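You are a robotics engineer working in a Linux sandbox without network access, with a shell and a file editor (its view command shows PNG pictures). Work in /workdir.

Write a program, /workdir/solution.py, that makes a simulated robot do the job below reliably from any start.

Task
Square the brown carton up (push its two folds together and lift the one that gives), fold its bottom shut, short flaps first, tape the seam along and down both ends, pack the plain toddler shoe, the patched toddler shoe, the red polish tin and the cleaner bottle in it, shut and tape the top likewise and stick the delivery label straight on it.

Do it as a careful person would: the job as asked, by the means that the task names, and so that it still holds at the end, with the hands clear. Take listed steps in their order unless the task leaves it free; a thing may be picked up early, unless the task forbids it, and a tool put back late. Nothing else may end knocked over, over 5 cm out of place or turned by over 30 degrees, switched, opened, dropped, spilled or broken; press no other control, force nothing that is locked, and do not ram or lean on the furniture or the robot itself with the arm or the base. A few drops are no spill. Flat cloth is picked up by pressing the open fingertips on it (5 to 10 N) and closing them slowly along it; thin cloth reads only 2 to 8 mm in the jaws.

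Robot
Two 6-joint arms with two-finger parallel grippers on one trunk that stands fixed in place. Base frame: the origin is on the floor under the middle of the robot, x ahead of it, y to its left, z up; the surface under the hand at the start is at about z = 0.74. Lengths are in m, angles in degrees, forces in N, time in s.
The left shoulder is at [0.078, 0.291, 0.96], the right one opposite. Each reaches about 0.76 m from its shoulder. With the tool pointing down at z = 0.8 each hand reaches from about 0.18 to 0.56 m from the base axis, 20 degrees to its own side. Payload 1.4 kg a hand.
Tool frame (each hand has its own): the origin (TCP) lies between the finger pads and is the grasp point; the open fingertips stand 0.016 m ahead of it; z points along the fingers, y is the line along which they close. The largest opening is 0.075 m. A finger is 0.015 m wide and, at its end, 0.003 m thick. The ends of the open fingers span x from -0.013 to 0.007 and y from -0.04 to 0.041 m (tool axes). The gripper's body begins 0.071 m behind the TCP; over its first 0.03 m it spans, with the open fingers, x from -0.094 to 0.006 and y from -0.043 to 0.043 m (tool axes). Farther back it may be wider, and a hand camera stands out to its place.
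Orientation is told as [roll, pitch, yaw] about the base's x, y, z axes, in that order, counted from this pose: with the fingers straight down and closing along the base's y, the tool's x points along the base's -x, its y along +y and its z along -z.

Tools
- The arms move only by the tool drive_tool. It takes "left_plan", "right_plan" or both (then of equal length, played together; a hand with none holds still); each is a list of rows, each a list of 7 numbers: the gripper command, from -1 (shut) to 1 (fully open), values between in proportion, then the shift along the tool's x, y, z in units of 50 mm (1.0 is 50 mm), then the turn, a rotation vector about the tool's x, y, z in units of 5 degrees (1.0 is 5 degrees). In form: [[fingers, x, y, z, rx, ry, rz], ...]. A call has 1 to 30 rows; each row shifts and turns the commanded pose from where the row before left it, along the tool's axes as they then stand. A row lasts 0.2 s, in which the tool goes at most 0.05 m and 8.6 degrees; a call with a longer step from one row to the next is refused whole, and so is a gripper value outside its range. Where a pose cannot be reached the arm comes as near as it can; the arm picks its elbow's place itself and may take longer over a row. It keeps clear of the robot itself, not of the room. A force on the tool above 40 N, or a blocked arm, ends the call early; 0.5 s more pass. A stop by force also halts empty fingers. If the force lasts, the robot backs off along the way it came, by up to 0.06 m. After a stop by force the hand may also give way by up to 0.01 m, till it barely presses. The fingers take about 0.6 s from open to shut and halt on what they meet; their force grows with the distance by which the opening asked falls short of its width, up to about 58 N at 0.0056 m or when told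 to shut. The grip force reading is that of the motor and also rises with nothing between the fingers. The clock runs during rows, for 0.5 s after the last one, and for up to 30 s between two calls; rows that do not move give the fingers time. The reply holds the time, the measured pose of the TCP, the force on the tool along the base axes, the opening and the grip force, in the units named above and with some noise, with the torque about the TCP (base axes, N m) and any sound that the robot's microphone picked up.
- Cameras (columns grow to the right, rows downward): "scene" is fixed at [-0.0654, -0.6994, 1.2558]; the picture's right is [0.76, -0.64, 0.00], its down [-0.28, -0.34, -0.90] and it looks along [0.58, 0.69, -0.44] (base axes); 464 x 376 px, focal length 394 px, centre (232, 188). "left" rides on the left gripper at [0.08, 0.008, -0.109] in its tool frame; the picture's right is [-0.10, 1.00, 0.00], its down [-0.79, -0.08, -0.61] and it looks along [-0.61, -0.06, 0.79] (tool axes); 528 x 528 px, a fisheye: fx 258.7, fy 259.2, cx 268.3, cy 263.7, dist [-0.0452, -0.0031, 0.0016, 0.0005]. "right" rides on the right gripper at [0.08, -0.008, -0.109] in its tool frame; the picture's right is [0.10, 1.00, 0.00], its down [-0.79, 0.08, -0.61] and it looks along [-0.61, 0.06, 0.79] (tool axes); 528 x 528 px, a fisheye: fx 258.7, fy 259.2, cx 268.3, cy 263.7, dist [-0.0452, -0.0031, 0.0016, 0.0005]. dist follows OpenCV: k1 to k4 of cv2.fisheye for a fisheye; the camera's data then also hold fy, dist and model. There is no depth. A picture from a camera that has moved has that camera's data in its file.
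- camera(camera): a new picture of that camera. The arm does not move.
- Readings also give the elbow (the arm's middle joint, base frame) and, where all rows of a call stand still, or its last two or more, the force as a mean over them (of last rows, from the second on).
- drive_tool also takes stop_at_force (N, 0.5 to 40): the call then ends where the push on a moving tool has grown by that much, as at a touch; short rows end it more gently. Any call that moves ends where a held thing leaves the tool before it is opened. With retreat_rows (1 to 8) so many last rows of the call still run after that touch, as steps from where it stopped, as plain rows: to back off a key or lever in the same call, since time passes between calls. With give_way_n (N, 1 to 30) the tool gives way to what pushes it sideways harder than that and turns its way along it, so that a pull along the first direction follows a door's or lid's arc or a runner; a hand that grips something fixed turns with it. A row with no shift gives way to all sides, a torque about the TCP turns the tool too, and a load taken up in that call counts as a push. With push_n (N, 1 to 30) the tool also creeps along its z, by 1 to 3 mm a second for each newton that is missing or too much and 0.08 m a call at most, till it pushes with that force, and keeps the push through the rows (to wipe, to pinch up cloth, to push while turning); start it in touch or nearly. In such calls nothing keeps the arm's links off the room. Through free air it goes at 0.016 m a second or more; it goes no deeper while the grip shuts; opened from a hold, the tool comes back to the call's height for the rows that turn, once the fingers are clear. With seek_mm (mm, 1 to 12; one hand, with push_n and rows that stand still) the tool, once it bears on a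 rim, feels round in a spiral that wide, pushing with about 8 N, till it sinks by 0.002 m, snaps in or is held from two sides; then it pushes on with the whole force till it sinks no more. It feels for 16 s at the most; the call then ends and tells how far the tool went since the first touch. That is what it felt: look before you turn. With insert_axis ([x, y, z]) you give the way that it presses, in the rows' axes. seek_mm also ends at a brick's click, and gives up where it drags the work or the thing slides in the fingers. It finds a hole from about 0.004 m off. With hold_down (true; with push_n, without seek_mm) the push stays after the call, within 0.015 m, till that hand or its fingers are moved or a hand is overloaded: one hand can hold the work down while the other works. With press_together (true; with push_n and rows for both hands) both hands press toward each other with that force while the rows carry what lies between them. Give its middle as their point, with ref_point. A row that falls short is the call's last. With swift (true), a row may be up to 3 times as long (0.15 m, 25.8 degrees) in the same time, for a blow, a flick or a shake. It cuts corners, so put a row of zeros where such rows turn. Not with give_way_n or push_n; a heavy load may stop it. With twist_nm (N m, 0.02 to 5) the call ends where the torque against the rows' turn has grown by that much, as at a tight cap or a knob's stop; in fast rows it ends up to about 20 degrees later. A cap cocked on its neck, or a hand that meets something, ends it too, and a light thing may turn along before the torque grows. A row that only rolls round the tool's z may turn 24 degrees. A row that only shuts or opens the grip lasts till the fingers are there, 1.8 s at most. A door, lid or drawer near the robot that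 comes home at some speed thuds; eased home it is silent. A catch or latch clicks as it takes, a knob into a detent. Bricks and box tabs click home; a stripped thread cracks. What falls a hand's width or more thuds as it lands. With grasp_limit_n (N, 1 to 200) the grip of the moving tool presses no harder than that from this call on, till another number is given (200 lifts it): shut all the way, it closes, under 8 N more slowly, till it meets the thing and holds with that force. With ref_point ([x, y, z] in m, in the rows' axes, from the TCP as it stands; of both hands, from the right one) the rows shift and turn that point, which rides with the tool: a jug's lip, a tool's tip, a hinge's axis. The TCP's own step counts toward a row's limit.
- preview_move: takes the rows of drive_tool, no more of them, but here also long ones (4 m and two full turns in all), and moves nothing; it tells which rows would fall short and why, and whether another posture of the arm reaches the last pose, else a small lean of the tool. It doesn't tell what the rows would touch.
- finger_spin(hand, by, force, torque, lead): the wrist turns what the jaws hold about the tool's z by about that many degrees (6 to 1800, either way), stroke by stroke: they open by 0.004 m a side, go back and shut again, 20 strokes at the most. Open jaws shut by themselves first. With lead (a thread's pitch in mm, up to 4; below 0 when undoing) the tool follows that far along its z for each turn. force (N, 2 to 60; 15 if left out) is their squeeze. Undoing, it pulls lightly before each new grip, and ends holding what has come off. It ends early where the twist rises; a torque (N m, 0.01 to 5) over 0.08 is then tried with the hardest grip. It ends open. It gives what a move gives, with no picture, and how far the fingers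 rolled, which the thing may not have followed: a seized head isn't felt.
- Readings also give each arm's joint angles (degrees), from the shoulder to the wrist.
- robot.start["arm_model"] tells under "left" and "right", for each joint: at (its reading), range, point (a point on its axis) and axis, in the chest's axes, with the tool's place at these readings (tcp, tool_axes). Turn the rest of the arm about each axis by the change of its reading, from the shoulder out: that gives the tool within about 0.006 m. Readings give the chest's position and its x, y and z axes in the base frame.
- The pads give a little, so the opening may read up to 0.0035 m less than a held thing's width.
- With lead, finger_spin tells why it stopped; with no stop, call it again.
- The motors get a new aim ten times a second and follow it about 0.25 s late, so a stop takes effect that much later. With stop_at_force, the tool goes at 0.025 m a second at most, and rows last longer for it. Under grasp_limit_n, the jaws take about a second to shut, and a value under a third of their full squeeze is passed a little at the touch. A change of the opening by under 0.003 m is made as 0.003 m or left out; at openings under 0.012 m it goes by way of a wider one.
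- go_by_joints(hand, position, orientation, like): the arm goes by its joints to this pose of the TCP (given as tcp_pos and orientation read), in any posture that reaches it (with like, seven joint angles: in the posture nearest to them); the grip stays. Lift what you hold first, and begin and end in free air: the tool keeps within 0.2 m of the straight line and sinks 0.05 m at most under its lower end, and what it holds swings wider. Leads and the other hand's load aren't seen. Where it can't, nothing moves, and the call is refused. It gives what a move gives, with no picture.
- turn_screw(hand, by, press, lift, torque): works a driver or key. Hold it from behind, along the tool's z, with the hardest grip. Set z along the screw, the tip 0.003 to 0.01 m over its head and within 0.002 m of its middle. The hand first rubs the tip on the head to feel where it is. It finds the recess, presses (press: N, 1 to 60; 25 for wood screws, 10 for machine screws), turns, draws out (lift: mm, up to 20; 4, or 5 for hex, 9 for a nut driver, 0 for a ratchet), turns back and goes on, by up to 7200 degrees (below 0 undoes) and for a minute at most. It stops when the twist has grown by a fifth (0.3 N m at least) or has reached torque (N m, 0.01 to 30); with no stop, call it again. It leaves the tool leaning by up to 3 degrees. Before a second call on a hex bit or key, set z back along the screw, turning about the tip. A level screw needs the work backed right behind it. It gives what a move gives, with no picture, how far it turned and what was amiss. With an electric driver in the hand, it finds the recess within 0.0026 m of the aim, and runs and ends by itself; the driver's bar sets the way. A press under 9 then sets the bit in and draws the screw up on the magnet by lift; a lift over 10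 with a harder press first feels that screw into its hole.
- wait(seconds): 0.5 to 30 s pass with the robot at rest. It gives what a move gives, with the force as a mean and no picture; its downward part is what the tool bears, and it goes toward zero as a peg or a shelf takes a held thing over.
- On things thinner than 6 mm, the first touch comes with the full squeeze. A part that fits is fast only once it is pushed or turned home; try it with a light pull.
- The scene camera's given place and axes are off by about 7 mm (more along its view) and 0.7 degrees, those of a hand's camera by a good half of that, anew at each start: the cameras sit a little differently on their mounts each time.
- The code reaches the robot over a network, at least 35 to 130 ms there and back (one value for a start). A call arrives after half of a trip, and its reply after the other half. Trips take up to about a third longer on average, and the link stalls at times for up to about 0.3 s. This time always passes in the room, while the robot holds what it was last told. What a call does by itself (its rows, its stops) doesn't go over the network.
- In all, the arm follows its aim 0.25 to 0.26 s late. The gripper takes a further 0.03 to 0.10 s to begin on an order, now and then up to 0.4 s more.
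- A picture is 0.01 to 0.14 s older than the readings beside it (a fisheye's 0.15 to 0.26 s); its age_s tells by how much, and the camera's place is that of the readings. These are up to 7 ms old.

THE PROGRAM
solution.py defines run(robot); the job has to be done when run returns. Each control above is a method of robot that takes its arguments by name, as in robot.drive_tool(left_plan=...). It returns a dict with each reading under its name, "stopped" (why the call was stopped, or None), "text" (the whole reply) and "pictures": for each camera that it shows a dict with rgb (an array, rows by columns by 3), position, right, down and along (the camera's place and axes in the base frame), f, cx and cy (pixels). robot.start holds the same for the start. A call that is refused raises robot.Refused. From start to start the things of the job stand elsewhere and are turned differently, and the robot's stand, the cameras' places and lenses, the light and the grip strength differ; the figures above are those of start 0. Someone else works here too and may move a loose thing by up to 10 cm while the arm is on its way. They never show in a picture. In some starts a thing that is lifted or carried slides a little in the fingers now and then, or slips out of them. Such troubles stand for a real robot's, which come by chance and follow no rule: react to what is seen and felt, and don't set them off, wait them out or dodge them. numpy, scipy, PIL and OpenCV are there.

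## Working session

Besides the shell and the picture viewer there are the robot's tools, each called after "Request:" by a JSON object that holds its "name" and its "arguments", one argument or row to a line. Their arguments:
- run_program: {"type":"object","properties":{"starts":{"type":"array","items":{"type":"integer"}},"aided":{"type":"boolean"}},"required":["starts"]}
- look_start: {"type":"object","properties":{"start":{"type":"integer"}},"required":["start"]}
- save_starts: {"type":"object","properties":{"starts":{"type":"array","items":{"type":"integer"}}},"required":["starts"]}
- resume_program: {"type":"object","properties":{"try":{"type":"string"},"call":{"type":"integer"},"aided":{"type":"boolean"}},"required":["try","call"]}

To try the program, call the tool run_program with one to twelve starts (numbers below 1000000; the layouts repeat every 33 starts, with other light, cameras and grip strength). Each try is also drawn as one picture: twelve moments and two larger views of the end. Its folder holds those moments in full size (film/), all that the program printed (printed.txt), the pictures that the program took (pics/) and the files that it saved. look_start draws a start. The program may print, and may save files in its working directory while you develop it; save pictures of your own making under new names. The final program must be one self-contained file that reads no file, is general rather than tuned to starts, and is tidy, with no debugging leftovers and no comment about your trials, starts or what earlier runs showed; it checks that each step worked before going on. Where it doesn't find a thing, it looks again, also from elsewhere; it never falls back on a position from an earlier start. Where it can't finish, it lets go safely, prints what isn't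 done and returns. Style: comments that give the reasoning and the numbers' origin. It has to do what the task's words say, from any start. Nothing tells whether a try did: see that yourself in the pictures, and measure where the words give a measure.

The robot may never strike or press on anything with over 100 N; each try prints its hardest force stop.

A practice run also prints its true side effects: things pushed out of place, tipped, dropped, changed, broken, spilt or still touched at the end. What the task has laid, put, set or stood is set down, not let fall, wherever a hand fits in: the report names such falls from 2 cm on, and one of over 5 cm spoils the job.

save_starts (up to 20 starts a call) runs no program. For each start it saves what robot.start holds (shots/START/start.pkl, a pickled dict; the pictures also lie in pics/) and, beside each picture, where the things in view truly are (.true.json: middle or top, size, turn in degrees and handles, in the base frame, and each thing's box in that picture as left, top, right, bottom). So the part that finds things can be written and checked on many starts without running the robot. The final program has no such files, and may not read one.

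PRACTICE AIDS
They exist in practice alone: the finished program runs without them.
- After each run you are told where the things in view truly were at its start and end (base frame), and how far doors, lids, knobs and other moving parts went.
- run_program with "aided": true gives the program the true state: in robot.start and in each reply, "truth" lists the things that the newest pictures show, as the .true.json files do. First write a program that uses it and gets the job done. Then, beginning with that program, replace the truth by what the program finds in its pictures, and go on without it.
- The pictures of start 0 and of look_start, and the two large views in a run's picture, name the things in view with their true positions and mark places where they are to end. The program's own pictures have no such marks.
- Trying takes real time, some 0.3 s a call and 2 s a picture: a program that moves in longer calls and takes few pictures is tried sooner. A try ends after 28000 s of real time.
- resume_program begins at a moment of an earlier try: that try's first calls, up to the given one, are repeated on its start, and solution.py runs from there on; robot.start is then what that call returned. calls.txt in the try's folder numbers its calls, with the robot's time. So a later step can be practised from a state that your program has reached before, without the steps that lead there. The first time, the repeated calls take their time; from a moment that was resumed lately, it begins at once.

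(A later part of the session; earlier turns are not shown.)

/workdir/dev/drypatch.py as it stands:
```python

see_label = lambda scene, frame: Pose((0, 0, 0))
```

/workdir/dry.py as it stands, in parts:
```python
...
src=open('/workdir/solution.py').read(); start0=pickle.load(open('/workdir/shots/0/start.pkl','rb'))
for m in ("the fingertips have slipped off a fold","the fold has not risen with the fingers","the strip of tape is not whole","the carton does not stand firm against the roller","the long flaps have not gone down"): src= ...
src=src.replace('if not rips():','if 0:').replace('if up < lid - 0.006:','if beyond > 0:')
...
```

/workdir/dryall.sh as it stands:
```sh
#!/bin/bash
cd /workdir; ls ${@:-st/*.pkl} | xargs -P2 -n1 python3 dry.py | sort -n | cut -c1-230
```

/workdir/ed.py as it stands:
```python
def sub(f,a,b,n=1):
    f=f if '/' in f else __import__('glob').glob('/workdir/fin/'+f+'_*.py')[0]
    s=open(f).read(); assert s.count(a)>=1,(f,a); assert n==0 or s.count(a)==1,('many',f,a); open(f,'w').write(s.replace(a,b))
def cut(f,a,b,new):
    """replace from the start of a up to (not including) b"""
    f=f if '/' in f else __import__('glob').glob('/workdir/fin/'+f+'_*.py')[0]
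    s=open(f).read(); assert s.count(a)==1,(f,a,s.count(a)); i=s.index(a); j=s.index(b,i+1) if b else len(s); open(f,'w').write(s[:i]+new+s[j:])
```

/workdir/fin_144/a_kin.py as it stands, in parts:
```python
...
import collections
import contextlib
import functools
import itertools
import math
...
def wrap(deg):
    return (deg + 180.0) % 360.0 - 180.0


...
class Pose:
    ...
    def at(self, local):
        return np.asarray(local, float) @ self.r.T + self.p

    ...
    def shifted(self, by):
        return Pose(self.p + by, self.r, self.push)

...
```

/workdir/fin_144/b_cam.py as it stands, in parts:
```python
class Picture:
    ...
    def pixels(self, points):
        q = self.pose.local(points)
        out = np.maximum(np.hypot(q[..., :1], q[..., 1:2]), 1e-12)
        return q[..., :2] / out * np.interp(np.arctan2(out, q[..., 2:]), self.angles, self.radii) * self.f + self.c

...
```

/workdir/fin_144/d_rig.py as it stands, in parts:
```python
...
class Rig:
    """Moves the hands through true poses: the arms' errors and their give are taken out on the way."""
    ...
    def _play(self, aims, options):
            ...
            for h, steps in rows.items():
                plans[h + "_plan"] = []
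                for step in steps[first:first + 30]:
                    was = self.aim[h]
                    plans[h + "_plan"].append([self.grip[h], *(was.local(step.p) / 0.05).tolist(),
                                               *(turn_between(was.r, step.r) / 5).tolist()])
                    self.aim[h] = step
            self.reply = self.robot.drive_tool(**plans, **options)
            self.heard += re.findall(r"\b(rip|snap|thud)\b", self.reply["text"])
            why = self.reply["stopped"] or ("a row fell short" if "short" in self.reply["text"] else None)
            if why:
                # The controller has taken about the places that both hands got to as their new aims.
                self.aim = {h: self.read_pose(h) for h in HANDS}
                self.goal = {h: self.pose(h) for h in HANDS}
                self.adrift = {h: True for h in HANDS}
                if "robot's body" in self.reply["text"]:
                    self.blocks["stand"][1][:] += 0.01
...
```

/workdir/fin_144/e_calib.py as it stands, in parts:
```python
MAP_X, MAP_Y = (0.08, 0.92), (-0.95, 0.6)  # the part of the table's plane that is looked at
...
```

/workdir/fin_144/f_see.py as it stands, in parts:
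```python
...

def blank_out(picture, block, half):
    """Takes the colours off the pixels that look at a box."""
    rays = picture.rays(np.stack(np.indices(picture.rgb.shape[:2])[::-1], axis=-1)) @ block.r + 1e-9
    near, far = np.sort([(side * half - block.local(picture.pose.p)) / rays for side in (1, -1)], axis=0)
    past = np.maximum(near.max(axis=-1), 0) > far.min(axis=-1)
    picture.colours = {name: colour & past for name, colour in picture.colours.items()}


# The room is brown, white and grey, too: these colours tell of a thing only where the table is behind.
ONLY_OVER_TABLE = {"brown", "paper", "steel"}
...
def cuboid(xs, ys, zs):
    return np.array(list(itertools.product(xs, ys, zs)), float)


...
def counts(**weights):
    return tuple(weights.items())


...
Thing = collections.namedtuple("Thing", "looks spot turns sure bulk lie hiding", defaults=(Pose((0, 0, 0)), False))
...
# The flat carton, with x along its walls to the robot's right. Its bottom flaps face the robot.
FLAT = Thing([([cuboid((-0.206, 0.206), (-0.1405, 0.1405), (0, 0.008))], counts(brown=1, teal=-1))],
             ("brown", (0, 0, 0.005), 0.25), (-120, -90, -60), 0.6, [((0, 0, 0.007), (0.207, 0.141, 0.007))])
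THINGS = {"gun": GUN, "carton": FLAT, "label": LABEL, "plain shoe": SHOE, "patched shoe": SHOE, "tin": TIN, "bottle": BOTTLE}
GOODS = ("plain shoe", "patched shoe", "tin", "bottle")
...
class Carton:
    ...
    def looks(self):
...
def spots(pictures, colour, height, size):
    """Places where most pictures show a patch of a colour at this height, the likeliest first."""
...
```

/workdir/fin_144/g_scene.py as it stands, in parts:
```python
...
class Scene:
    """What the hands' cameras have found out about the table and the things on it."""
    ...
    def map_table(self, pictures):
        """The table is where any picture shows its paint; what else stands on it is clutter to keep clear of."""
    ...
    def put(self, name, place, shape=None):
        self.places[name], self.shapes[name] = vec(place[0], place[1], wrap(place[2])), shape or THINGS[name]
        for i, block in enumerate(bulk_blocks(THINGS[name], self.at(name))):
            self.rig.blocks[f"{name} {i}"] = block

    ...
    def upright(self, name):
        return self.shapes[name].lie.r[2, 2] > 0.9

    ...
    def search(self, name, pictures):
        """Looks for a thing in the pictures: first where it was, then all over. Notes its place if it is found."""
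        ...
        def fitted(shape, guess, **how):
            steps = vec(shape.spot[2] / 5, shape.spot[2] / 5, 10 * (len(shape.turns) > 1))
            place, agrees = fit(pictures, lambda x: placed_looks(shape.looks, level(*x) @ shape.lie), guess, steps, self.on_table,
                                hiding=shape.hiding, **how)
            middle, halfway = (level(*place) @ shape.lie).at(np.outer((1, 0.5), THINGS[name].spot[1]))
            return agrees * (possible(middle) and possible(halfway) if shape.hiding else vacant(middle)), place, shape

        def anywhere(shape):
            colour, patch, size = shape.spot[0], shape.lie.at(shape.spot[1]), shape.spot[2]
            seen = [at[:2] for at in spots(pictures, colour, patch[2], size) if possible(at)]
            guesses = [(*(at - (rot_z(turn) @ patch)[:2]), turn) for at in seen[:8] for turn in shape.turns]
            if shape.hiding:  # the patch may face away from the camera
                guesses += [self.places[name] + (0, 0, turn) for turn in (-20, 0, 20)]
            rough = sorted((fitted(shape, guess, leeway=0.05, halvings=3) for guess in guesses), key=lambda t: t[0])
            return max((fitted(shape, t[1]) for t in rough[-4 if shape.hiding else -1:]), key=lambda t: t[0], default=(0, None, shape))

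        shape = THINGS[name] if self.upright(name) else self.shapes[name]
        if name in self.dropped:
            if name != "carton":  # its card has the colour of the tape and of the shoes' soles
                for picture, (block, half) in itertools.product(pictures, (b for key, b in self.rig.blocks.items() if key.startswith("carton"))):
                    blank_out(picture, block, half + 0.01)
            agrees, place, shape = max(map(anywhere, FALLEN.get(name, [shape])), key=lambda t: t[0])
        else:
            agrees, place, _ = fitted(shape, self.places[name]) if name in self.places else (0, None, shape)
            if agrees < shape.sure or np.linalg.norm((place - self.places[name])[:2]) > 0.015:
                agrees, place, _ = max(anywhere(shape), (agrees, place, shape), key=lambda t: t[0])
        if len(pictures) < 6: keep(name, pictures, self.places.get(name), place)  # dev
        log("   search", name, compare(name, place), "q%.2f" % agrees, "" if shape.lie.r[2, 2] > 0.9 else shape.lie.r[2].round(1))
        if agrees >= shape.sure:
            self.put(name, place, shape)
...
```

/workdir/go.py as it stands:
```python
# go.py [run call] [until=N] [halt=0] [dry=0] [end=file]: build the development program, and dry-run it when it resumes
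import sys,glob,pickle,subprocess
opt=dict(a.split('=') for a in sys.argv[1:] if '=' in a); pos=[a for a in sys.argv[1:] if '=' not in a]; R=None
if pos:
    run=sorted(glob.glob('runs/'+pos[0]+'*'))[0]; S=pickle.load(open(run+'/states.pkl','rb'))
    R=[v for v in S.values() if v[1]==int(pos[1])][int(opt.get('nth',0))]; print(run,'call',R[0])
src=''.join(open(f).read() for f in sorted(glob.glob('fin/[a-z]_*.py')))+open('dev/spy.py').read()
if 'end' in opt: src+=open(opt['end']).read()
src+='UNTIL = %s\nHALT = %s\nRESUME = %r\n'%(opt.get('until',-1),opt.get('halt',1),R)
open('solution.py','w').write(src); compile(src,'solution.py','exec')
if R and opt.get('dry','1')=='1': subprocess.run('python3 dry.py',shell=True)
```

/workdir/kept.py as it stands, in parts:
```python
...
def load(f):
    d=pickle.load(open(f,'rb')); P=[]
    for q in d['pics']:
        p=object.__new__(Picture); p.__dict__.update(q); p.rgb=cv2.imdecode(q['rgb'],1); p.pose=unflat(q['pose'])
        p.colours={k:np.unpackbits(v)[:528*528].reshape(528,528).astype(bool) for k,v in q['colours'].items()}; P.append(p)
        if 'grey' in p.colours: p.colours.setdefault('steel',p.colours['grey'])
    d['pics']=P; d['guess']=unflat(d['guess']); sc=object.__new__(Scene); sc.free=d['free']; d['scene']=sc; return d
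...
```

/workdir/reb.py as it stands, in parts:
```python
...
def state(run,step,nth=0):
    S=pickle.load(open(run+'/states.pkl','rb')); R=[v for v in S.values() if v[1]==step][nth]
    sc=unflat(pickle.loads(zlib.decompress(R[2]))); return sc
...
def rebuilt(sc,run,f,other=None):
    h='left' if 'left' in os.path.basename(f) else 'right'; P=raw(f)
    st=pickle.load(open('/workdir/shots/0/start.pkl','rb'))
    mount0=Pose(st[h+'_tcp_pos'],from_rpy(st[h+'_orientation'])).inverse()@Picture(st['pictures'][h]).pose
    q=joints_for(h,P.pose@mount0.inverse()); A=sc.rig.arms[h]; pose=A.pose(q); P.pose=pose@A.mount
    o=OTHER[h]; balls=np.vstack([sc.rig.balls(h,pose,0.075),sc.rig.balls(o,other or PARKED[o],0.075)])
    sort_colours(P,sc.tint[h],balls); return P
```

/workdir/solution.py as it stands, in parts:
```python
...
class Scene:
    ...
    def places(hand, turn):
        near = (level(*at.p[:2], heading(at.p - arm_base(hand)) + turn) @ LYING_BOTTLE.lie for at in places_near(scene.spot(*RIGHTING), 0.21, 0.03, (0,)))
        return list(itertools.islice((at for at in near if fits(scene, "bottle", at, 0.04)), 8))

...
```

```bash
cd /workdir; cat > t_330.py <<'EOF'
from reb import *
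import time
sc=state('runs/145_start330',2)
P=[rebuilt(sc,'','runs/144_start330/pics/%s_left.png'%n) for n in (119,122)]; base=[p.pose for p in P]; plain=sc.places['plain shoe'].copy()
n='patched shoe'; R=np.random.default_rng(int(sys.argv[1]))
for k in range(7):
    d=R.normal(size=3)*(0.002,0.002,0.001)
    for p,b in zip(P,base): p.pose=b.shifted(d+R.normal(size=3)*0.0007)
    sc.put('plain shoe',plain+np.array([*(d[:2]+R.normal(size=2)*0.001),0]))
    sc.put(n,(0.38+R.normal()*0.01,0.1+R.normal()*0.02,R.normal()*10)); sc.dropped.add(n); t=time.process_time()
    print([s[:2].round(3).tolist() for s in spots(P,'red',0.025,0.06)[:3]], end='')
    sc.search(n,P)
EOF
(python3 t_330.py 1 > /tmp/a1 &  python3 t_330.py 2 > /tmp/a2; wait); cat /tmp/a1 /tmp/a2
```

```text
[[0.42, 0.265], [0.39, 0.13]]   search patched shoe 0.372 0.136 327 q0.55 
[[0.42, 0.265], [0.39, 0.125]]   search patched shoe 0.371 0.110 0 q0.55 
[[0.42, 0.265], [0.39, 0.125]]   search patched shoe 0.373 0.131 321 q0.55 
[[0.42, 0.26], [0.39, 0.125], [0.31, 0.125]]   search patched shoe 0.372 0.131 322 q0.55 
[[0.42, 0.265], [0.39, 0.13], [0.31, 0.13]]   search patched shoe 0.371 0.131 320 q0.54 
[[0.42, 0.265], [0.39, 0.125], [0.315, 0.13]]   search patched shoe 0.371 0.111 0 q0.54 
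[[0.42, 0.265], [0.39, 0.13]]   search patched shoe 0.373 0.135 327 q0.55 
[[0.42, 0.265], [0.39, 0.125]]   search patched shoe 0.374 0.135 147 q0.35 
[[0.42, 0.265], [0.39, 0.125], [0.315, 0.125]]   search patched shoe 0.372 0.108 -3 q0.55 
[[0.415, 0.26], [0.385, 0.125]]   search patched shoe 0.369 0.131 327 q0.55 
[[0.415, 0.26], [0.385, 0.125], [0.31, 0.125]]   search patched shoe 0.366 0.124 17 q0.53 
[[0.425, 0.265], [0.395, 0.125]]   search patched shoe 0.374 0.109 -2 q0.55 
[[0.42, 0.265], [0.39, 0.125]]   search patched shoe 0.372 0.112 0 q0.55 
[[0.415, 0.265], [0.385, 0.125], [0.31, 0.13]]   search patched shoe 0.369 0.109 -2 q0.55 
```

```bash
cd /workdir; sed -n 1,30p fin/a_kin.py; python3 - <<'EOF'
from ed import *
cut('f','def blank_out(','# The room is brown','''def without(picture, solids, *colours):
    """The picture with these colours, or else all, taken off the pixels that look at convex solids."""
    mask, picture = np.zeros(picture.rgb.shape[:2], np.uint8), copy.copy(picture)
    for solid in solids:
        cv2.fillConvexPoly(mask, cv2.convexHull(picture.pixels(solid).round().astype(np.int32)), 1)
    picture.colours = picture.colours | {name: picture.colours[name] & (mask == 0) for name in colours or picture.colours}
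    return picture


''')
sub('g','''        shape = THINGS[name] if self.upright(name) else self.shapes[name]
        if name in self.dropped:
            if name != "carton":  # its card has the colour of the tape and of the shoes' soles
                for picture, (block, half) in itertools.product(pictures, (b for key, b in self.rig.blocks.items() if key.startswith("carton"))):
                    blank_out(picture, block, half + 0.01)
''','''        # Red things that touch make one patch, so those whose places are known are taken out of it.
        settled = [other for other in ("gun", *GOODS) if other != name and other not in self.dropped and f"{other} 0" in self.rig.blocks]
        pictures = [without(picture, [self.at(other).at(solid) for other in settled for solid in THINGS[other].looks[0][0]], "red")
                    for picture in pictures]
        shape = THINGS[name] if self.upright(name) else self.shapes[name]
        if name in self.dropped:
            if name != "carton":  # its card has the colour of the tape and of the shoes' soles
                card = [block.at(cuboid(*np.outer(half + 0.01, (-1, -0.5, 0, 0.5, 1))))
                        for key, (block, half) in self.rig.blocks.items() if key.startswith("carton")]
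                pictures = [without(picture, card) for picture in pictures]
''')
sub('a','import contextlib\n','import contextlib\nimport copy\n')
sub('d','(rip|snap|thud)','(rip|snap)')
EOF
(python3 t_330.py 1 > /tmp/a1 &  python3 t_330.py 2 > /tmp/a2; wait); cat /tmp/a1 /tmp/a2
cat > t_survey.py <<'EOF'
# t_survey.py k m runs...: the survey's map_table on rebuilt pictures, against what the run found
from reb import *
import time
k,m=int(sys.argv[1]),int(sys.argv[2]); runs=sorted(r for p in sys.argv[3:] for r in glob.glob('runs/'+p+'*') if os.path.exists(r+'/states.pkl'))[k::m]
for run in runs:
    L=[]; log=lambda *a: L.append(' '.join(map(str,a)))
    try: old=state(run,1); sc=state(run,1)
    except IndexError: continue
    n=sorted(v[0] for v in pickle.load(open(run+'/states.pkl','rb')).values() if v[1]==1)[0]
    count=sum('camera' in l for l in open(run+'/calls.txt').read().split('\n')[:n])
    fs=[f for f in sorted(glob.glob(run+'/pics/*.png')) if not os.path.basename(f).startswith('000') and 'scene' not in f][:count]
    P=[rebuilt(sc,run,f) for f in fs]
    sc.places={}; sc.shapes=dict(THINGS); sc.back=MAP_X[1]; sc.rig.blocks={k:b for k,b in sc.rig.blocks.items() if k in('table','stand','trunk','left shoulder','right shoulder')}
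    Scene.views=lambda *a: iter(()); Rig.park=lambda *a: None; t=time.process_time()
    try: sc.map_table(P)
    except Trouble as e: print(run,e); continue
    q={l.split(' q')[0].split('search ')[1].rsplit(' ',3)[0]:l.split(' q')[1].strip() for l in L if 'search' in l}
    out=[]
    for name,p in old.places.items():
        d=sc.places[name]-p; d[2]=0 if name in('tin','bottle') else wrap(d[2]); out.append('%s %s%s'%(name[:3],q[name],' DIFF %s'%np.round(d*(1000,1000,1)) if np.linalg.norm(d[:2])>0.005 or abs(d[2])>4 else ''))
    print(run[5:],'%.0fs'%(time.process_time()-t),*out,'clutter',sum('clutter' in b for b in sc.rig.blocks)-sum('clutter' in b for b in old.rig.blocks),flush=True)
EOF
python3 t_survey.py 0 1 145
```

```text
"""Makes up a flat carton, packs it, seals it and labels it, with two soft arms and the cameras on their hands.

The readings of such arms are degrees off, so the program first calibrates both of them on the scuffs in the table's
paint, and from then on plans in true poses (Arm, Rig). Things are found by fitting their outlines to the colours in
the pictures (fit, Scene). The job is the list STEPS at the end: each step checks its own result and raises Trouble,
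upon which the hands let go, look again and repeat it. Lengths are in m, angles in degrees, forces in N.
"""
import collections
import contextlib
import functools
import itertools
import math
import re
import numpy as np
import cv2
from scipy import ndimage, spatial
from scipy.spatial.transform import Rotation

UP = np.array([0.0, 0.0, 1.0])
TABLE_Z = 0.74
HANDS = ("left", "right")
SIDE = {"left": 1.0, "right": -1.0}
FINGERS_DOWN = np.diag([-1.0, 1.0, -1.0])  # the tool's axes at orientation [0, 0, 0]


def vec(*a):
    return np.array(a, float)


def unit(v):
[[0.42, 0.265], [0.39, 0.13]]   search patched shoe 0.370 0.110 -3 q0.54 
[[0.42, 0.265], [0.39, 0.125]]   search patched shoe 0.369 0.108 -2 q0.54 
[[0.42, 0.265], [0.39, 0.125]]   search patched shoe 0.372 0.108 -3 q0.55 
[[0.42, 0.26], [0.39, 0.125], [0.31, 0.125]]   search patched shoe 0.370 0.107 -2 q0.54 
[[0.42, 0.265], [0.39, 0.13], [0.31, 0.13]]   search patched shoe 0.371 0.108 -2 q0.54 
[[0.42, 0.265], [0.39, 0.125], [0.315, 0.13]]   search patched shoe 0.371 0.108 -2 q0.55 
[[0.42, 0.265], [0.39, 0.13]]   search patched shoe 0.372 0.110 -3 q0.54 
[[0.42, 0.265], [0.39, 0.125]]   search patched shoe 0.369 0.108 -3 q0.54 
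[[0.42, 0.265], [0.39, 0.125], [0.315, 0.125]]   search patched shoe 0.371 0.108 -2 q0.54 
[[0.415, 0.26], [0.385, 0.125]]   search patched shoe 0.367 0.105 -2 q0.54 
[[0.415, 0.26], [0.385, 0.125], [0.31, 0.125]]   search patched shoe 0.368 0.106 -2 q0.54 
[[0.425, 0.265], [0.395, 0.125]]   search patched shoe 0.374 0.108 -2 q0.54 
[[0.42, 0.265], [0.39, 0.125]]   search patched shoe 0.372 0.108 -3 q0.54 
[[0.415, 0.265], [0.385, 0.125], [0.31, 0.13]]   search patched shoe 0.368 0.108 -3 q0.54 
   search gun 0.525 -0.484 -15 q0.79 
   search carton 0.481 -0.166 -95 q0.97 
   card 0.805 -0.31 0.11
   search label 0.603 0.282 -16 q0.90 
   search plain shoe 0.452 0.265 201 q0.56 
   search patched shoe 0.445 0.148 -16 q0.48 
   search tin 0.588 0.123 0 q0.71 
   search bottle 0.707 0.145 0 q0.63 
   clutter [ 0.52 -0.72] [0.03 0.04]
   clutter [ 0.83 -0.73] [0.16 0.09]
   clutter [ 0.89 -0.56] [0.04 0.03]
   edge 0.3 ends [-0.775  0.475]Traceback (most recent call last):
  File "/workdir/t_survey.py", line 20, in <module>
    d=sc.places[name]-p; d[2]=0 if name in('tin','bottle') else wrap(d[2]); out.append('%s %s%s'%(name[:3],q[name],' DIFF %s'%np.round(d*(1000,1000,1)) if np.linalg.norm(d[:2])>0.005 or abs(d[2])>4 else ''))
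                                                                                                           ~^^^^^^
KeyError: 'gun'
```

```bash
cd /workdir; sed -i 's/L=\[\]; log=lambda/L=[]; import reb; reb.log=lambda/' t_survey.py; python3 - <<'EOF'
from ed import *
sub('f','''FLAT = Thing([([cuboid((-0.206, 0.206), (-0.1405, 0.1405), (0, 0.008))], counts(brown=1, teal=-1))],
''','''FLAT = Thing([([cuboid((-0.206, 0.206), (-0.1405, 0.1405), (0, 0.008))], counts(brown=2, teal=-1)),
              ([cuboid((-0.236, 0.236), (-0.17, 0.17), (0,))], counts(brown=-1))],
''')
sub('g','''            rough = sorted((fitted(shape, guess, leeway=0.05, halvings=3) for guess in guesses), key=lambda t: t[0])
            return max((fitted(shape, t[1]) for t in rough[-4 if shape.hiding else -1:]), key=lambda t: t[0], default=(0, None, shape))
''','''            rough = [fitted(shape, guess, leeway=0.05, halvings=3) for guess in guesses]
            # A fit that has turned far has either a better guess than its own, or a turn that the thing can't have.
            rough = sorted((t for t, guess in zip(rough, guesses) if shape.hiding or abs(t[1][2] - guess[2]) < 40), key=lambda t: t[0])
            return max((fitted(shape, t[1]) for t in rough[-4 if shape.hiding else -2:]), key=lambda t: t[0], default=(0, None, shape))
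''')
EOF
(timeout 560 python3 t_survey.py 0 2 145 143 137 126 > /tmp/a1 2>&1 &  timeout 560 python3 t_survey.py 1 2 145 143 137 126 > /tmp/a2 2>&1; wait); cat /tmp/a1 /tmp/a2 | sort | cut -c1-200
```

```text
         ~~~~~~~~~~~~^^^
    try: sc.map_table(P)
  File "/workdir/t_survey.py", line 15, in <module>
  File "fin", line 1056, in find
  File "fin", line 1070, in map_table
  File "fin", line 1178, in more
  File "fin", line 1187, in locate
126_start1008 4s gun 0.82 car 1.00 lab 0.90 pla 0.54 pat 0.49 tin 0.85 bot 1.04 clutter 1
126_start1026 5s gun 0.86 car 0.96 lab 0.85 pla 0.58 pat 0.48 tin 0.78 bot 0.83 clutter 0
126_start1030 5s gun 0.79 car 0.97 lab 0.83 pla 0.56 pat 0.53 tin 0.83 bot 1.13 clutter 0
126_start1032 5s gun 0.81 car 0.95 lab 0.81 pla 0.55 pat 0.48 tin 0.76 bot 1.00 clutter -1
126_start1047 5s gun 0.81 car 0.98 lab 0.90 pla 0.59 pat 0.49 tin 0.83 bot 0.86 clutter 0
126_start1063 5s gun 0.76 car 0.96 lab 0.90 pla 0.56 pat 0.51 tin 0.85 bot 1.14 clutter 0
126_start1065 5s gun 0.86 car 0.96 lab 0.73 pla 0.54 pat 0.47 tin 0.73 bot 0.97 clutter 0
126_start1068 5s gun 0.75 car 0.95 lab 0.94 pla 0.53 pat 0.48 tin 0.85 bot 1.05 clutter -1
126_start1094 5s gun 0.77 car 0.98 lab 0.91 pla 0.54 pat 0.47 tin 0.82 bot 1.00 clutter 0
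126_start112 5s gun 0.73 car 1.01 lab 0.93 pla 0.52 pat 0.48 tin 0.81 bot 0.98 clutter 0
137_start202 5s gun 0.80 car 0.98 lab 0.82 pla 0.53 pat 0.47 tin 0.89 bot 1.03 clutter 0
137_start204 5s gun 0.77 car 0.91 lab 0.96 pla 0.55 pat 0.48 tin 0.72 bot 0.61 clutter 0
137_start206 5s gun 0.74 car 0.96 lab 0.94 pla 0.53 pat 0.48 tin 0.85 bot 0.61 clutter 0
137_start208 5s gun 0.73 car 1.00 lab 0.94 pla 0.53 pat 0.50 tin 0.69 bot 0.96 clutter 1
137_start210 6s gun 0.73 car 0.97 lab 0.92 pla 0.57 pat 0.45 tin 0.85 bot 1.05 clutter 0
137_start212 5s gun 0.76 car 0.96 lab 0.93 pla 0.57 pat 0.48 DIFF [  31. -183.  -95.] tin 0.88 bot 0.90 clutter -2
143_start213 5s gun 0.78 car 0.98 lab 0.87 pla 0.57 pat 0.49 tin 0.74 bot 0.60 clutter 0
143_start215 5s gun 0.80 car 0.99 lab 0.90 pla 0.57 pat 0.49 tin 0.83 bot 0.78 clutter 0
143_start217 5s gun 0.75 car 0.98 lab 0.87 pla 0.58 pat 0.49 tin 0.86 bot 0.94 clutter 0
143_start219 5s gun 0.80 car 1.01 lab 0.93 pla 0.61 pat 0.47 tin 0.81 bot 0.65 clutter 0
143_start221 5s gun 0.78 car 0.98 lab 0.95 pla 0.56 pat 0.48 tin 0.82 bot 0.76 clutter 0
143_start223 5s gun 0.78 car 0.98 lab 0.84 pla 0.56 pat 0.48 tin 0.74 bot 1.01 clutter 0
145_start327 5s gun 0.87 car 1.01 lab 0.59 pla 0.53 pat 0.48 tin 0.79 bot 0.62 clutter 0
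AttributeError: 'Scene' object has no attribute 'untaped'
Traceback (most recent call last):
```

```bash
cd /workdir; sed -i 's/sc.places={};/sc.untaped=False; sc.places={};/' t_survey.py; grep -v '^#' runs/137_start212/log.txt | head -18 | cut -c1-120; grep -v '^#' runs/143_start212/log.txt | sed -n 3,10p | cut -c1-120; (timeout 560 python3 t_survey.py 0 2 145 143 137 126 > /tmp/a1 2>&1 &  timeout 560 python3 t_survey.py 0 1 119 117 > /tmp/a2 2>&1; wait); cat /tmp/a1 /tmp/a2 | sort | cut -c1-200
```

```text
== 0 look round  call 0 t0 cpu1
calibrate 1052 [ 75  10 150 175 180  10  81 166 175  90 198 117  58 103  82  53 143 162  76] miss 0.33 play 0.6 errors 0
   search gun 0.412 -0.479 18 off 6 -0 -1 q0.76 
   search carton 0.407 -0.134 -93 off 0 -2 0 q0.95 
   card 0.755 -0.28 0.13
   search label 0.555 0.222 36 off 0 -3 -0 q0.93 
   search plain shoe 0.329 0.308 95 off 1 -1 -1 q0.56 
   search patched shoe 0.329 0.308 95 off -30 179 96 q0.56 
   search tin 0.421 0.289 0 off -0 -3 0 q0.89 
   search bottle 0.501 0.385 0 off 0 -3 0 q0.91 
   clutter [0.36 0.13] [0.05 0.11]
   clutter [ 0.48 -0.67] [0.04 0.05]
   clutter [ 0.79 -0.68] [0.09 0.18]
   clutter [ 0.84 -0.51] [0.03 0.03]
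   clutter [0.88 0.34] [0.27 0.07]
   edge 0.26 ends [-0.725  0.525]
== 1 put the tape gun aside  call 59 t76 cpu25
   best reach the left fold 10 0.11
   search gun 0.410 -0.478 18 off 4 1 -2 q0.76 
   search carton 0.405 -0.136 -94 off -2 -4 -1 q0.98 
   card 0.76 -0.28 0.13
   search label 0.555 0.222 35 off 0 -3 -1 q0.94 
   search plain shoe 0.329 0.309 95 off 1 0 -1 q0.56 
   search patched shoe 0.358 0.126 359 off -1 -3 0 q0.49 
   search tin 0.421 0.290 0 off -0 -2 0 q0.89 
   search bottle 0.503 0.386 0 off 2 -2 0 q0.91 
117_start69 5s gun 0.83 car 0.97 lab 0.77 pla 0.58 pat 0.47 tin 0.68 bot 0.82 clutter 0
117_start75 5s gun 0.83 car 0.95 lab 0.75 pla 0.53 pat 0.44 tin 0.83 bot 0.98 clutter 0
117_start80 4s gun 0.77 car 0.99 lab 0.93 pla 0.57 pat 0.48 tin 0.88 bot 0.90 clutter 0
117_start81 5s gun 0.78 car 0.96 lab 0.84 pla 0.57 pat 0.49 tin 0.74 bot 0.61 clutter 0
117_start82 5s gun 0.81 car 0.99 DIFF [-3.  5.  1.] lab 0.90 pla 0.55 pat 0.48 tin 0.74 bot 0.64 clutter 0
117_start83 5s gun 0.80 car 1.00 lab 0.87 pla 0.56 pat 0.49 tin 0.79 bot 0.76 clutter 0
117_start84 5s gun 0.78 car 0.99 lab 0.94 pla 0.54 pat 0.49 tin 0.83 bot 0.99 clutter -1
117_start85 5s gun 0.74 car 0.96 lab 0.88 pla 0.53 pat 0.47 tin 0.86 bot 0.94 clutter 1
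117_start86 5s gun 0.77 car 0.93 lab 0.93 pla 0.57 pat 0.49 tin 0.74 bot 0.76 clutter 0
117_start87 5s gun 0.80 car 1.02 lab 0.85 pla 0.62 pat 0.48 tin 0.82 bot 0.64 clutter 0
117_start88 5s gun 0.72 car 0.98 lab 0.93 pla 0.56 pat 0.48 tin 0.71 bot 1.01 clutter 0
117_start89 5s gun 0.79 car 0.99 lab 0.92 pla 0.56 pat 0.49 tin 0.77 bot 0.78 clutter 0
119_start102 5s gun 0.87 car 0.98 lab 0.82 pla 0.58 pat 0.47 tin 0.70 bot 0.81 clutter 2
119_start118 6s gun 0.77 car 0.96 lab 0.87 pla 0.54 pat 0.49 tin 0.87 bot 0.94 clutter 0
119_start90 5s gun 0.81 car 1.01 lab 0.92 pla 0.56 pat 0.48 tin 0.84 bot 0.86 clutter -1
119_start91 5s gun 0.77 car 0.98 lab 0.84 pla 0.55 pat 0.47 tin 0.67 bot 0.96 clutter -1
119_start92 5s gun 0.82 car 0.97 lab 0.58 pla 0.57 pat 0.49 tin 0.82 bot 0.65 clutter 0
119_start93 5s gun 0.82 car 0.99 lab 0.85 pla 0.53 pat 0.47 tin 0.72 bot 0.66 clutter 0
119_start94 5s gun 0.74 car 0.95 lab 0.91 pla 0.57 pat 0.52 tin 0.73 bot 0.77 clutter 0
119_start96 5s gun 0.84 car 1.01 lab 0.90 pla 0.54 pat 0.49 tin 0.78 bot 0.68 clutter 0
119_start97 5s gun 0.71 car 1.00 lab 0.91 pla 0.53 pat 0.49 tin 0.85 bot 0.92 clutter 0
119_start98 5s gun 0.78 car 0.91 lab 0.93 pla 0.54 pat 0.49 tin 0.63 bot 0.82 clutter 0
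126_start1008 5s gun 0.82 car 1.00 lab 0.90 pla 0.54 pat 0.49 tin 0.85 bot 1.04 clutter 1
126_start1030 5s gun 0.79 car 0.97 lab 0.83 pla 0.56 pat 0.53 tin 0.83 bot 1.13 clutter 0
126_start1047 5s gun 0.81 car 0.98 lab 0.90 pla 0.59 pat 0.49 tin 0.83 bot 0.86 clutter 0
126_start1065 5s gun 0.86 car 0.96 lab 0.73 pla 0.54 pat 0.47 tin 0.73 bot 0.97 clutter 0
126_start1095 5s gun 0.75 car 0.90 lab 0.97 pla 0.57 pat 0.48 tin 0.77 bot 0.66 clutter 0
137_start201 5s gun 0.88 car 0.99 lab 0.84 pla 0.58 pat 0.48 tin 0.74 bot 0.81 clutter 2
137_start203 5s gun 0.77 car 0.97 lab 0.90 pla 0.55 pat 0.46 tin 0.84 bot 0.99 clutter 0
137_start205 6s gun 0.77 car 0.97 lab 0.71 pla 0.53 pat 0.51 tin 0.76 bot 1.13 clutter -1
137_start207 5s gun 0.89 car 0.96 lab 0.82 pla 0.56 pat 0.48 tin 0.82 bot 0.84 clutter -1
137_start209 5s gun 0.77 car 1.01 lab 0.94 pla 0.57 pat 0.51 tin 0.69 bot 0.68 clutter 0
137_start211 5s gun 0.75 car 1.00 lab 0.91 pla 0.54 pat 0.49 tin 0.83 bot 1.00 clutter 1
143_start212 5s gun 0.77 car 0.93 lab 0.93 pla 0.57 pat 0.48 tin 0.89 bot 0.90 clutter 0
143_start214 5s gun 0.79 car 1.00 lab 0.89 pla 0.56 pat 0.49 tin 0.76 bot 0.64 clutter -1
143_start216 5s gun 0.81 car 1.00 lab 0.90 pla 0.54 pat 0.50 tin 0.84 bot 1.02 clutter 0
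143_start218 6s gun 0.75 car 0.96 lab 0.93 pla 0.57 pat 0.49 tin 0.72 bot 0.75 clutter 0
143_start220 5s gun 0.75 car 0.99 lab 0.94 pla 0.56 pat 0.50 tin 0.76 bot 1.03 clutter 0
143_start222 5s gun 0.77 car 0.97 lab 0.88 pla 0.56 pat 0.48 tin 0.79 bot 0.85 clutter -1
145_start323 5s gun 0.80 car 0.96 DIFF [ 65.  -4. -91.] lab 0.90 pla 0.56 pat 0.48 tin 0.71 bot 0.63 clutter -1
145_start330 5s gun 0.75 car 0.97 lab 0.96 pla 0.55 pat 0.50 tin 0.88 bot 0.69 clutter 0
runs/119_start95 the tin is not to be seen
runs/126_start1085 the tin is not to be seen
```

```bash
cd /workdir; grep -v '^#' runs/126_start1085/log.txt | sed -n 3,16p | cut -c1-120; grep -v '^#' runs/119_start95/log.txt | grep -m4 "search tin"; python3 go.py halt=0 && timeout 560 ./dryall.sh 2>&1 | tail -40 | cut -c1-220; cp final_144.py solution.py
```

```text
   search gun 0.423 -0.581 16 q0.72 
   search carton 0.504 -0.221 -73 q0.94 
   card 0.76 -0.39 0.03
   search label 0.552 0.273 -6 q0.82 
   search plain shoe 0.377 0.290 171 q0.56 
   search patched shoe 0.362 0.109 354 q0.49 
   search tin 0.507 0.078 0 q0.31 
   search tin 0.509 0.077 0 q0.61 
   search bottle 0.683 0.015 0 q0.70 
   clutter [ 0.48 -0.72] [0.05 0.04]
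   clutter [ 0.78 -0.73] [0.16 0.09]
   clutter [0.87 0.3 ] [0.27 0.08]
   edge 0.25 ends [-0.775  0.475]
== 1 put the tape gun aside  call 62 t98 cpu22
   search tin 0.507 0.078 0 q0.37 
   search tin 0.507 0.075 0 q0.76 
   search tin 0.508 0.079 0 q0.87 
   search tin 0.508 0.080 0 q0.90 
0 dry to step 12 10s over  near {} 12:TROUBLE  the carton has slipped from between the hands | tip_over
1 dry to step 12 10s over  near {} 12:TROUBLE  the carton has slipped from between the hands | tip_over
2 dry to step 12 9s over  near {} 12:TROUBLE  the carton has slipped from between the hands | tip_over
3 dry to step 12 8s over 4r:2.3 near {} 12:TROUBLE  the carton has slipped from between the hands | tip_over
4 dry to step 12 11s over 4r:1.2 near {} 12:TROUBLE  the carton has slipped from between the hands | tip_over
5 dry to step 12 13s over  near {} 12:TROUBLE  the carton has slipped from between the hands | tip_over
6 dry to step 12 9s over  near {} 12:TROUBLE  the carton has slipped from between the hands | tip_over
7 dry to step 12 9s over  near {} 12:TROUBLE  the carton has slipped from between the hands | tip_over
8 dry to step 12 8s over  near {} 12:TROUBLE  the carton has slipped from between the hands | tip_over
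9 dry to step 12 9s over 4r:0.1 near {} 12:TROUBLE  the carton has slipped from between the hands | tip_over
10 dry to step 12 10s over  near {} 12:TROUBLE  the carton has slipped from between the hands | tip_over
11 dry to step 12 11s over  near {} 12:TROUBLE  the carton has slipped from between the hands | tip_over
12 dry to step 11 15s over  near {} 11:TROUBLE  the right hand finds no free way to [ 0.354 -0.691  0.809] | travel < set_down < put_gun_down < put_gun_aside
13 dry to step 12 14s over  near {} 12:TROUBLE  the carton has slipped from between the hands | tip_over
14 dry to step 12 11s over 4r:0.1 near {} 12:TROUBLE  the carton has slipped from between the hands | tip_over
15 dry to step 12 9s over  near {} 12:TROUBLE  the carton has slipped from between the hands | tip_over
16 dry to step 12 8s over  near {} 12:TROUBLE  the carton has slipped from between the hands | tip_over
17 dry to step 12 10s over  near {} 12:TROUBLE  the carton has slipped from between the hands | tip_over
18 dry to step 12 9s over  near {} 12:TROUBLE  the carton has slipped from between the hands | tip_over
19 dry to step 12 13s over  near {} 12:TROUBLE  the carton has slipped from between the hands | tip_over
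21 dry to step 12 7s over  near {} 12:TROUBLE  the carton has slipped from between the hands | tip_over
31 dry to step 12 12s over  near {} 12:TROUBLE  the carton has slipped from between the hands | tip_over
```

```bash
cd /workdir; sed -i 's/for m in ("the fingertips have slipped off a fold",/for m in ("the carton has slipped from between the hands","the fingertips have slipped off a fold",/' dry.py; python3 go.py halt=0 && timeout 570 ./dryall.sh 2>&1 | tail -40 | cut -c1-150
```

```text
0 dry to step 23 20s over 23r:11.6 near {} 23:TROUBLE  the right hand cannot reach [0.254 0.091 0.862] | _command < _command < command < move < roll <
1 dry to step 28 19s over 23r:8.8 near {} 
2 dry to step 23 17s over 23r:11.7 near {} 23:TROUBLE  the right hand cannot reach [0.254 0.091 0.858] | _command < _command < command < move < roll <
3 dry to step 28 20s over 4r:2.3 23r:9.3 near {} 
4 dry to step 28 25s over 4r:1.2 23r:8.8 near {} 
5 dry to step 23 24s over 23r:12.1 near {} 23:TROUBLE  the right hand cannot reach [0.254 0.09  0.873] | _command < _command < command < move < roll <
6 dry to step 28 18s over 23r:9.2 near {} 
7 dry to step 28 22s over 23r:9.3 near {} 
8 dry to step 28 19s over 23r:7.3 near {} 
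9 dry to step 23 17s over 4r:0.1 23r:10.8 near {} 23:TROUBLE  the right hand cannot reach [0.28  0.061 0.888] | _command < _command < command < move <
10 dry to step 28 21s over 23r:7.2 near {} 
11 dry to step 28 22s over 23r:7.1 near {} 16:carry the tin  0.4
12 dry to step 11 13s over  near {} 11:TROUBLE  the right hand finds no free way to [ 0.354 -0.691  0.809] | travel < set_down < put_gun_down < put_gu
13 dry to step 28 22s over 23r:9.8 near {} 
14 dry to step 28 19s over 4r:0.1 23r:8.6 near {} 
15 dry to step 23 19s over 23r:10.5 near {} 23:TROUBLE  the right hand cannot reach [0.281 0.085 0.868] | _command < _command < command < move < roll 
16 dry to step 28 17s over 23r:10.2 near {} 
17 dry to step 23 17s over 23r:12.4 near {} 23:TROUBLE  the right hand cannot reach [0.253 0.092 0.868] | _command < _command < command < move < roll 
18 dry to step 23 16s over 23r:12.2 near {} 23:TROUBLE  the right hand cannot reach [0.255 0.09  0.857] | _command < _command < command < move < roll 
19 dry to step 23 28s over 23r:11 near {} 23:TROUBLE  the right hand cannot reach [0.28  0.061 0.888] | _command < _command < command < move < roll < 
21 dry to step 28 19s over 23r:10.3 near {} 
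31 dry to step 23 19s over 23r:12.6 near {} 23:TROUBLE  the right hand cannot reach [0.254 0.091 0.858] | _command < _command < command < move < roll 
```

Request:
{"name": "run_program", "arguments": {
  "starts": [323,327,330,338,345,346,351,356,357,360,335,336],
  "aided": true
}}

```text
start 323: the program ran to its end; ended at 1296 s after 753 calls; force stops 0; side effects: none; picture: runs/150_start323/film.png
truly, at the start (base frame, m): plain toddler shoe middle [0.453, 0.263, 0.761], turned 113.0 degrees; brown carton inside top [0.441, -0.073, 0.828], turned -96.0 degrees; patched toddler shoe middle [0.448, 0.147, 0.761], turned -105.0 degrees; red polish tin middle [0.589, 0.124, 0.752], turned -74.0 degrees; cleaner bottle middle [0.707, 0.147, 0.784], turned 70.0 degrees; delivery label middle [0.603, 0.283, 0.815], turned -105.0 degrees; brown carton front bottom flap middle [0.392, -0.069, 0.742], turned to 0.0 degrees (shut 90.0, open 0.0); brown carton left bottom flap middle [0.399, -0.034, 0.749], turned to 0.0 degrees (shut 90.0, open 0.0); brown carton back bottom flap middle [0.375, -0.238, 0.752], turned to 0.0 degrees (shut 90.0, open 0.0); brown carton right bottom flap middle [0.376, -0.273, 0.745], turned to -0.0 degrees (shut 90.0, open 0.0); brown carton left wall middle [0.494, -0.043, 0.749], turned to 2.0 degrees (shut 90.0, open 0.0); brown carton back wall middle [0.474, -0.247, 0.752], turned to 178.0 degrees (shut 90.0, open 0.0); brown carton right wall middle [0.47, -0.282, 0.745], turned to 2.0 degrees (shut 90.0, open 0.0); brown carton left top flap middle [0.588, -0.052, 0.749], turned to 0.0 degrees (shut 90.0, open 0.0); brown carton front top flap middle [0.589, -0.088, 0.742], turned to 0.0 degrees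 (shut 90.0, open 0.0); label feeder middle [0.628, 0.276, 0.777], turned -105.0 degrees
truly, at the end (base frame, m): brown carton middle [0.491, -0.057, 0.797], turned -49.0 degrees; delivery label middle [0.389, -0.138, 0.855], turned -140.0 degrees; brown carton back top flap middle [0.388, -0.137, 0.853], turned to 90.2 degrees (shut 90.0, open 0.0); brown carton right top flap middle [0.476, -0.169, 0.848], turned to 92.2 degrees (shut 90.0, open 0.0); brown carton back wall middle [0.356, -0.165, 0.797], turned to 87.9 degrees (shut 90.0, open 0.0); brown carton right wall middle [0.503, -0.203, 0.797], turned to 92.1 degrees (shut 90.0, open 0.0); brown carton front top flap middle [0.459, -0.085, 0.853], turned to 90.2 degrees (shut 90.0, open 0.0)
truly, parts that move: brown carton front bottom flap turns from 90 (shut) to 0 (open) degrees: 0 at the start, -2.1 to 90.3 on the way, 90 at the end; brown carton left bottom flap turns from 90 (shut) to 0 (open) degrees: 0 at the start, 0 to 152.2 on the way, 89.9 at the end; brown carton back bottom flap turns from 90 (shut) to 0 (open) degrees: 0 at the start, -10 to 90.3 on the way, 90 at the end; brown carton right bottom flap turns from 90 (shut) to 0 (open) degrees: -0 at the start, -0 to 148.7 on the way, 89.8 at the end; brown carton left wall turns from 90 (shut) to 0 (open) degrees: 2 at the start, 2 to 135 on the way, 92.1 at the end; brown carton back wall turns from 90 (shut) to 0 (open) degrees: 178 at the start, 45 to 178 on the way, 87.9 at the end; brown carton right wall turns from 90 (shut) to 0 (open) degrees: 2 at the start, 2 to 135 on the way, 92.1 at the end; brown carton left top flap turns from 90 (shut) to 0 (open) degrees: 0 at the start, 0 to 146.6 on the way, 90 at the end

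start 327: the program ran to its end; ended at 1221 s after 801 calls; force stops 0; side effects: parcel cream on the floor; parcel cream was dropped, not set down; cleaner bottle was let fall 76 cm into its place; picture: runs/150_start327/film.png
truly, at the start (base frame, m): brown carton middle [0.49, -0.038, 0.742], turned -74.0 degrees; plain toddler shoe middle [0.471, 0.313, 0.761], turned -102.0 degrees; brown carton inside top [0.442, -0.052, 0.828], turned -74.0 degrees; patched toddler shoe middle [0.467, 0.16, 0.761], turned -98.0 degrees; red polish tin middle [0.675, 0.086, 0.752], turned -117.0 degrees; cleaner bottle middle [0.561, 0.399, 0.784], turned -156.0 degrees; delivery label middle [0.614, 0.29, 0.815], turned -85.0 degrees; brown carton left bottom flap middle [0.389, -0.03, 0.749], turned to 0.0 degrees (shut 90.0, open 0.0); brown carton front bottom flap middle [0.395, -0.065, 0.742], turned to 0.0 degrees (shut 90.0, open 0.0); brown carton left wall middle [0.48, -0.004, 0.749], turned to 2.0 degrees (shut 90.0, open 0.0); brown carton back bottom flap middle [0.442, -0.228, 0.752], turned to 0.0 degrees (shut 90.0, open 0.0); brown carton right bottom flap middle [0.455, -0.261, 0.745], turned to -0.0 degrees (shut 90.0, open 0.0); brown carton back wall middle [0.537, -0.201, 0.752], turned to 178.0 degrees (shut 90.0, open 0.0); label feeder middle [0.64, 0.292, 0.777], turned -85.0 degrees; brown carton left top flap middle [0.571, 0.022, 0.749], turned to 0.0 degrees (shut 90.0, open 0.0); brown carton front top flap middle [0.585, -0.01, 0.742], turned to 0.0 degrees (shut 90.0, open 0.0)
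truly, at the end (base frame, m): brown carton middle [0.537, -0.286, 0.797], turned -83.0 degrees; plain toddler shoe middle [0.497, -0.257, 0.768], turned 7.0 degrees; patched toddler shoe middle [0.398, -0.266, 0.768], turned 11.0 degrees; red polish tin middle [0.469, -0.362, 0.76], turned 146.0 degrees; delivery label middle [0.614, 0.29, 0.815], turned -85.0 degrees; brown carton back top flap middle [0.365, -0.301, 0.896], turned to 1.1 degrees (shut 90.0, open 0.0); brown carton right top flap middle [0.465, -0.414, 0.892], turned to -0.0 degrees (shut 90.0, open 0.0); brown carton front top flap middle [0.536, -0.286, 0.896], turned to 1.4 degrees (shut 90.0, open 0.0); brown carton left top flap middle [0.436, -0.172, 0.892], turned to 0.0 degrees (shut 90.0, open 0.0); brown carton back wall middle [0.364, -0.301, 0.797], turned to 87.9 degrees (shut 90.0, open 0.0); brown carton right wall middle [0.465, -0.414, 0.797], turned to 92.1 degrees (shut 90.0, open 0.0); brown carton left wall middle [0.436, -0.172, 0.797], turned to 92.1 degrees (shut 90.0, open 0.0); brown carton right bottom flap middle [0.462, -0.371, 0.746], turned to 90.0 degrees (shut 90.0, open 0.0)
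truly, parts that move: brown carton left bottom flap turns from 90 (shut) to 0 (open) degrees: 0 at the start, 0 to 154.1 on the way, 90 at the end; brown carton front bottom flap turns from 90 (shut) to 0 (open) degrees: 0 at the start, -2.4 to 90.3 on the way, 90.2 at the end; brown carton left wall turns from 90 (shut) to 0 (open) degrees: 2 at the start, 2 to 135 on the way, 92.1 at the end; brown carton back bottom flap turns from 90 (shut) to 0 (open) degrees: 0 at the start, -10 to 90.4 on the way, 90.3 at the end; brown carton right bottom flap turns from 90 (shut) to 0 (open) degrees: -0 at the start, -0 to 147.9 on the way, 90 at the end; brown carton back wall turns from 90 (shut) to 0 (open) degrees: 178 at the start, 45 to 178 on the way, 87.9 at the end; brown carton left top flap turns from 90 (shut) to 0 (open) degrees: 0 at the start, 0 to 0 on the way, 0 at the end; brown carton front top flap turns from 90 (shut) to 0 (open) degrees: 0 at the start, -11 to 3.3 on the way, 1.4 at the end
Trying to pack the bottle: a move was stopped: stopped in row 1 (right hand): the held thing left the tool; the commanded pose is now the measured one
Trying to pack the bottle: the bottle is not to be seen
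Trying to pack the bottle: the bottle is not to be seen
Trying to pack the bottle: the bottle is not to be seen
Trying to pack the bottle: the bottle is not to be seen
Trying to pack the bottle: the bottle is not to be seen
Not done: pack the bottle; bring the carton between the hands; fold the short top flaps; set it straight again; have the tape gun ready again; fold the long top flaps; tape the top; put the tape gun down; stick the label on; see that the label lies straight

start 330: the program ran to its end; ended at 1347 s after 770 calls; force stops 0; side effects: none; picture: runs/150_start330/film.png
truly, at the start (base frame, m): plain toddler shoe middle [0.385, 0.166, 0.761], turned -88.0 degrees; brown carton inside top [0.426, -0.129, 0.828], turned -95.0 degrees; patched toddler shoe middle [0.385, 0.074, 0.761], turned -91.0 degrees; red polish tin middle [0.431, 0.267, 0.752], turned 167.0 degrees; cleaner bottle middle [0.687, 0.007, 0.784], turned 69.0 degrees; delivery label middle [0.565, 0.185, 0.815], turned -90.0 degrees; brown carton left bottom flap middle [0.384, -0.089, 0.749], turned to 0.0 degrees (shut 90.0, open 0.0); brown carton front bottom flap middle [0.377, -0.124, 0.742], turned to 0.0 degrees (shut 90.0, open 0.0); brown carton back bottom flap middle [0.361, -0.293, 0.752], turned to 0.0 degrees (shut 90.0, open 0.0); brown carton left wall middle [0.479, -0.098, 0.749], turned to 2.0 degrees (shut 90.0, open 0.0); brown carton right bottom flap middle [0.362, -0.328, 0.745], turned to -0.0 degrees (shut 90.0, open 0.0); label feeder middle [0.591, 0.185, 0.777], turned -90.0 degrees; brown carton back wall middle [0.459, -0.302, 0.752], turned to 178.0 degrees (shut 90.0, open 0.0); brown carton right wall middle [0.456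, -0.338, 0.745], turned to 2.0 degrees (shut 90.0, open 0.0); brown carton left top flap middle [0.573, -0.107, 0.749], turned to 0.0 degrees (shut 90.0, open 0.0); brown carton front top flap middle [0.574, -0.143, 0.742], turned to 0.0 degrees (shut 90.0, open 0.0)
truly, at the end (base frame, m): brown carton middle [0.496, -0.05, 0.797], turned -48.0 degrees; delivery label middle [0.394, -0.134, 0.855], turned -140.0 degrees; brown carton back top flap middle [0.396, -0.134, 0.853], turned to 90.2 degrees (shut 90.0, open 0.0); brown carton right top flap middle [0.484, -0.164, 0.847], turned to 92.8 degrees (shut 90.0, open 0.0); brown carton back wall middle [0.364, -0.163, 0.797], turned to 87.9 degrees (shut 90.0, open 0.0); brown carton front top flap middle [0.464, -0.08, 0.853], turned to 90.2 degrees (shut 90.0, open 0.0); brown carton right wall middle [0.512, -0.197, 0.797], turned to 92.1 degrees (shut 90.0, open 0.0); brown carton left top flap middle [0.376, -0.05, 0.849], turned to 90.0 degrees (shut 90.0, open 0.0)
truly, parts that move: brown carton left bottom flap turns from 90 (shut) to 0 (open) degrees: 0 at the start, 0 to 152 on the way, 89.9 at the end; brown carton front bottom flap turns from 90 (shut) to 0 (open) degrees: 0 at the start, -2.4 to 90.3 on the way, 90.1 at the end; brown carton back bottom flap turns from 90 (shut) to 0 (open) degrees: 0 at the start, -10.3 to 90.3 on the way, 90 at the end; brown carton left wall turns from 90 (shut) to 0 (open) degrees: 2 at the start, 2 to 135 on the way, 92.1 at the end; brown carton right bottom flap turns from 90 (shut) to 0 (open) degrees: -0 at the start, -0 to 148.9 on the way, 89.8 at the end; brown carton back wall turns from 90 (shut) to 0 (open) degrees: 178 at the start, 45 to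 178 on the way, 87.9 at the end; brown carton right wall turns from 90 (shut) to 0 (open) degrees: 2 at the start, 2 to 135 on the way, 92.1 at the end; brown carton left top flap turns from 90 (shut) to 0 (open) degrees: 0 at the start, 0 to 146 on the way, 90 at the end

start 338: the program ran to its end; ended at 1363 s after 770 calls; force stops 0; side effects: none; picture: runs/150_start338/film.png
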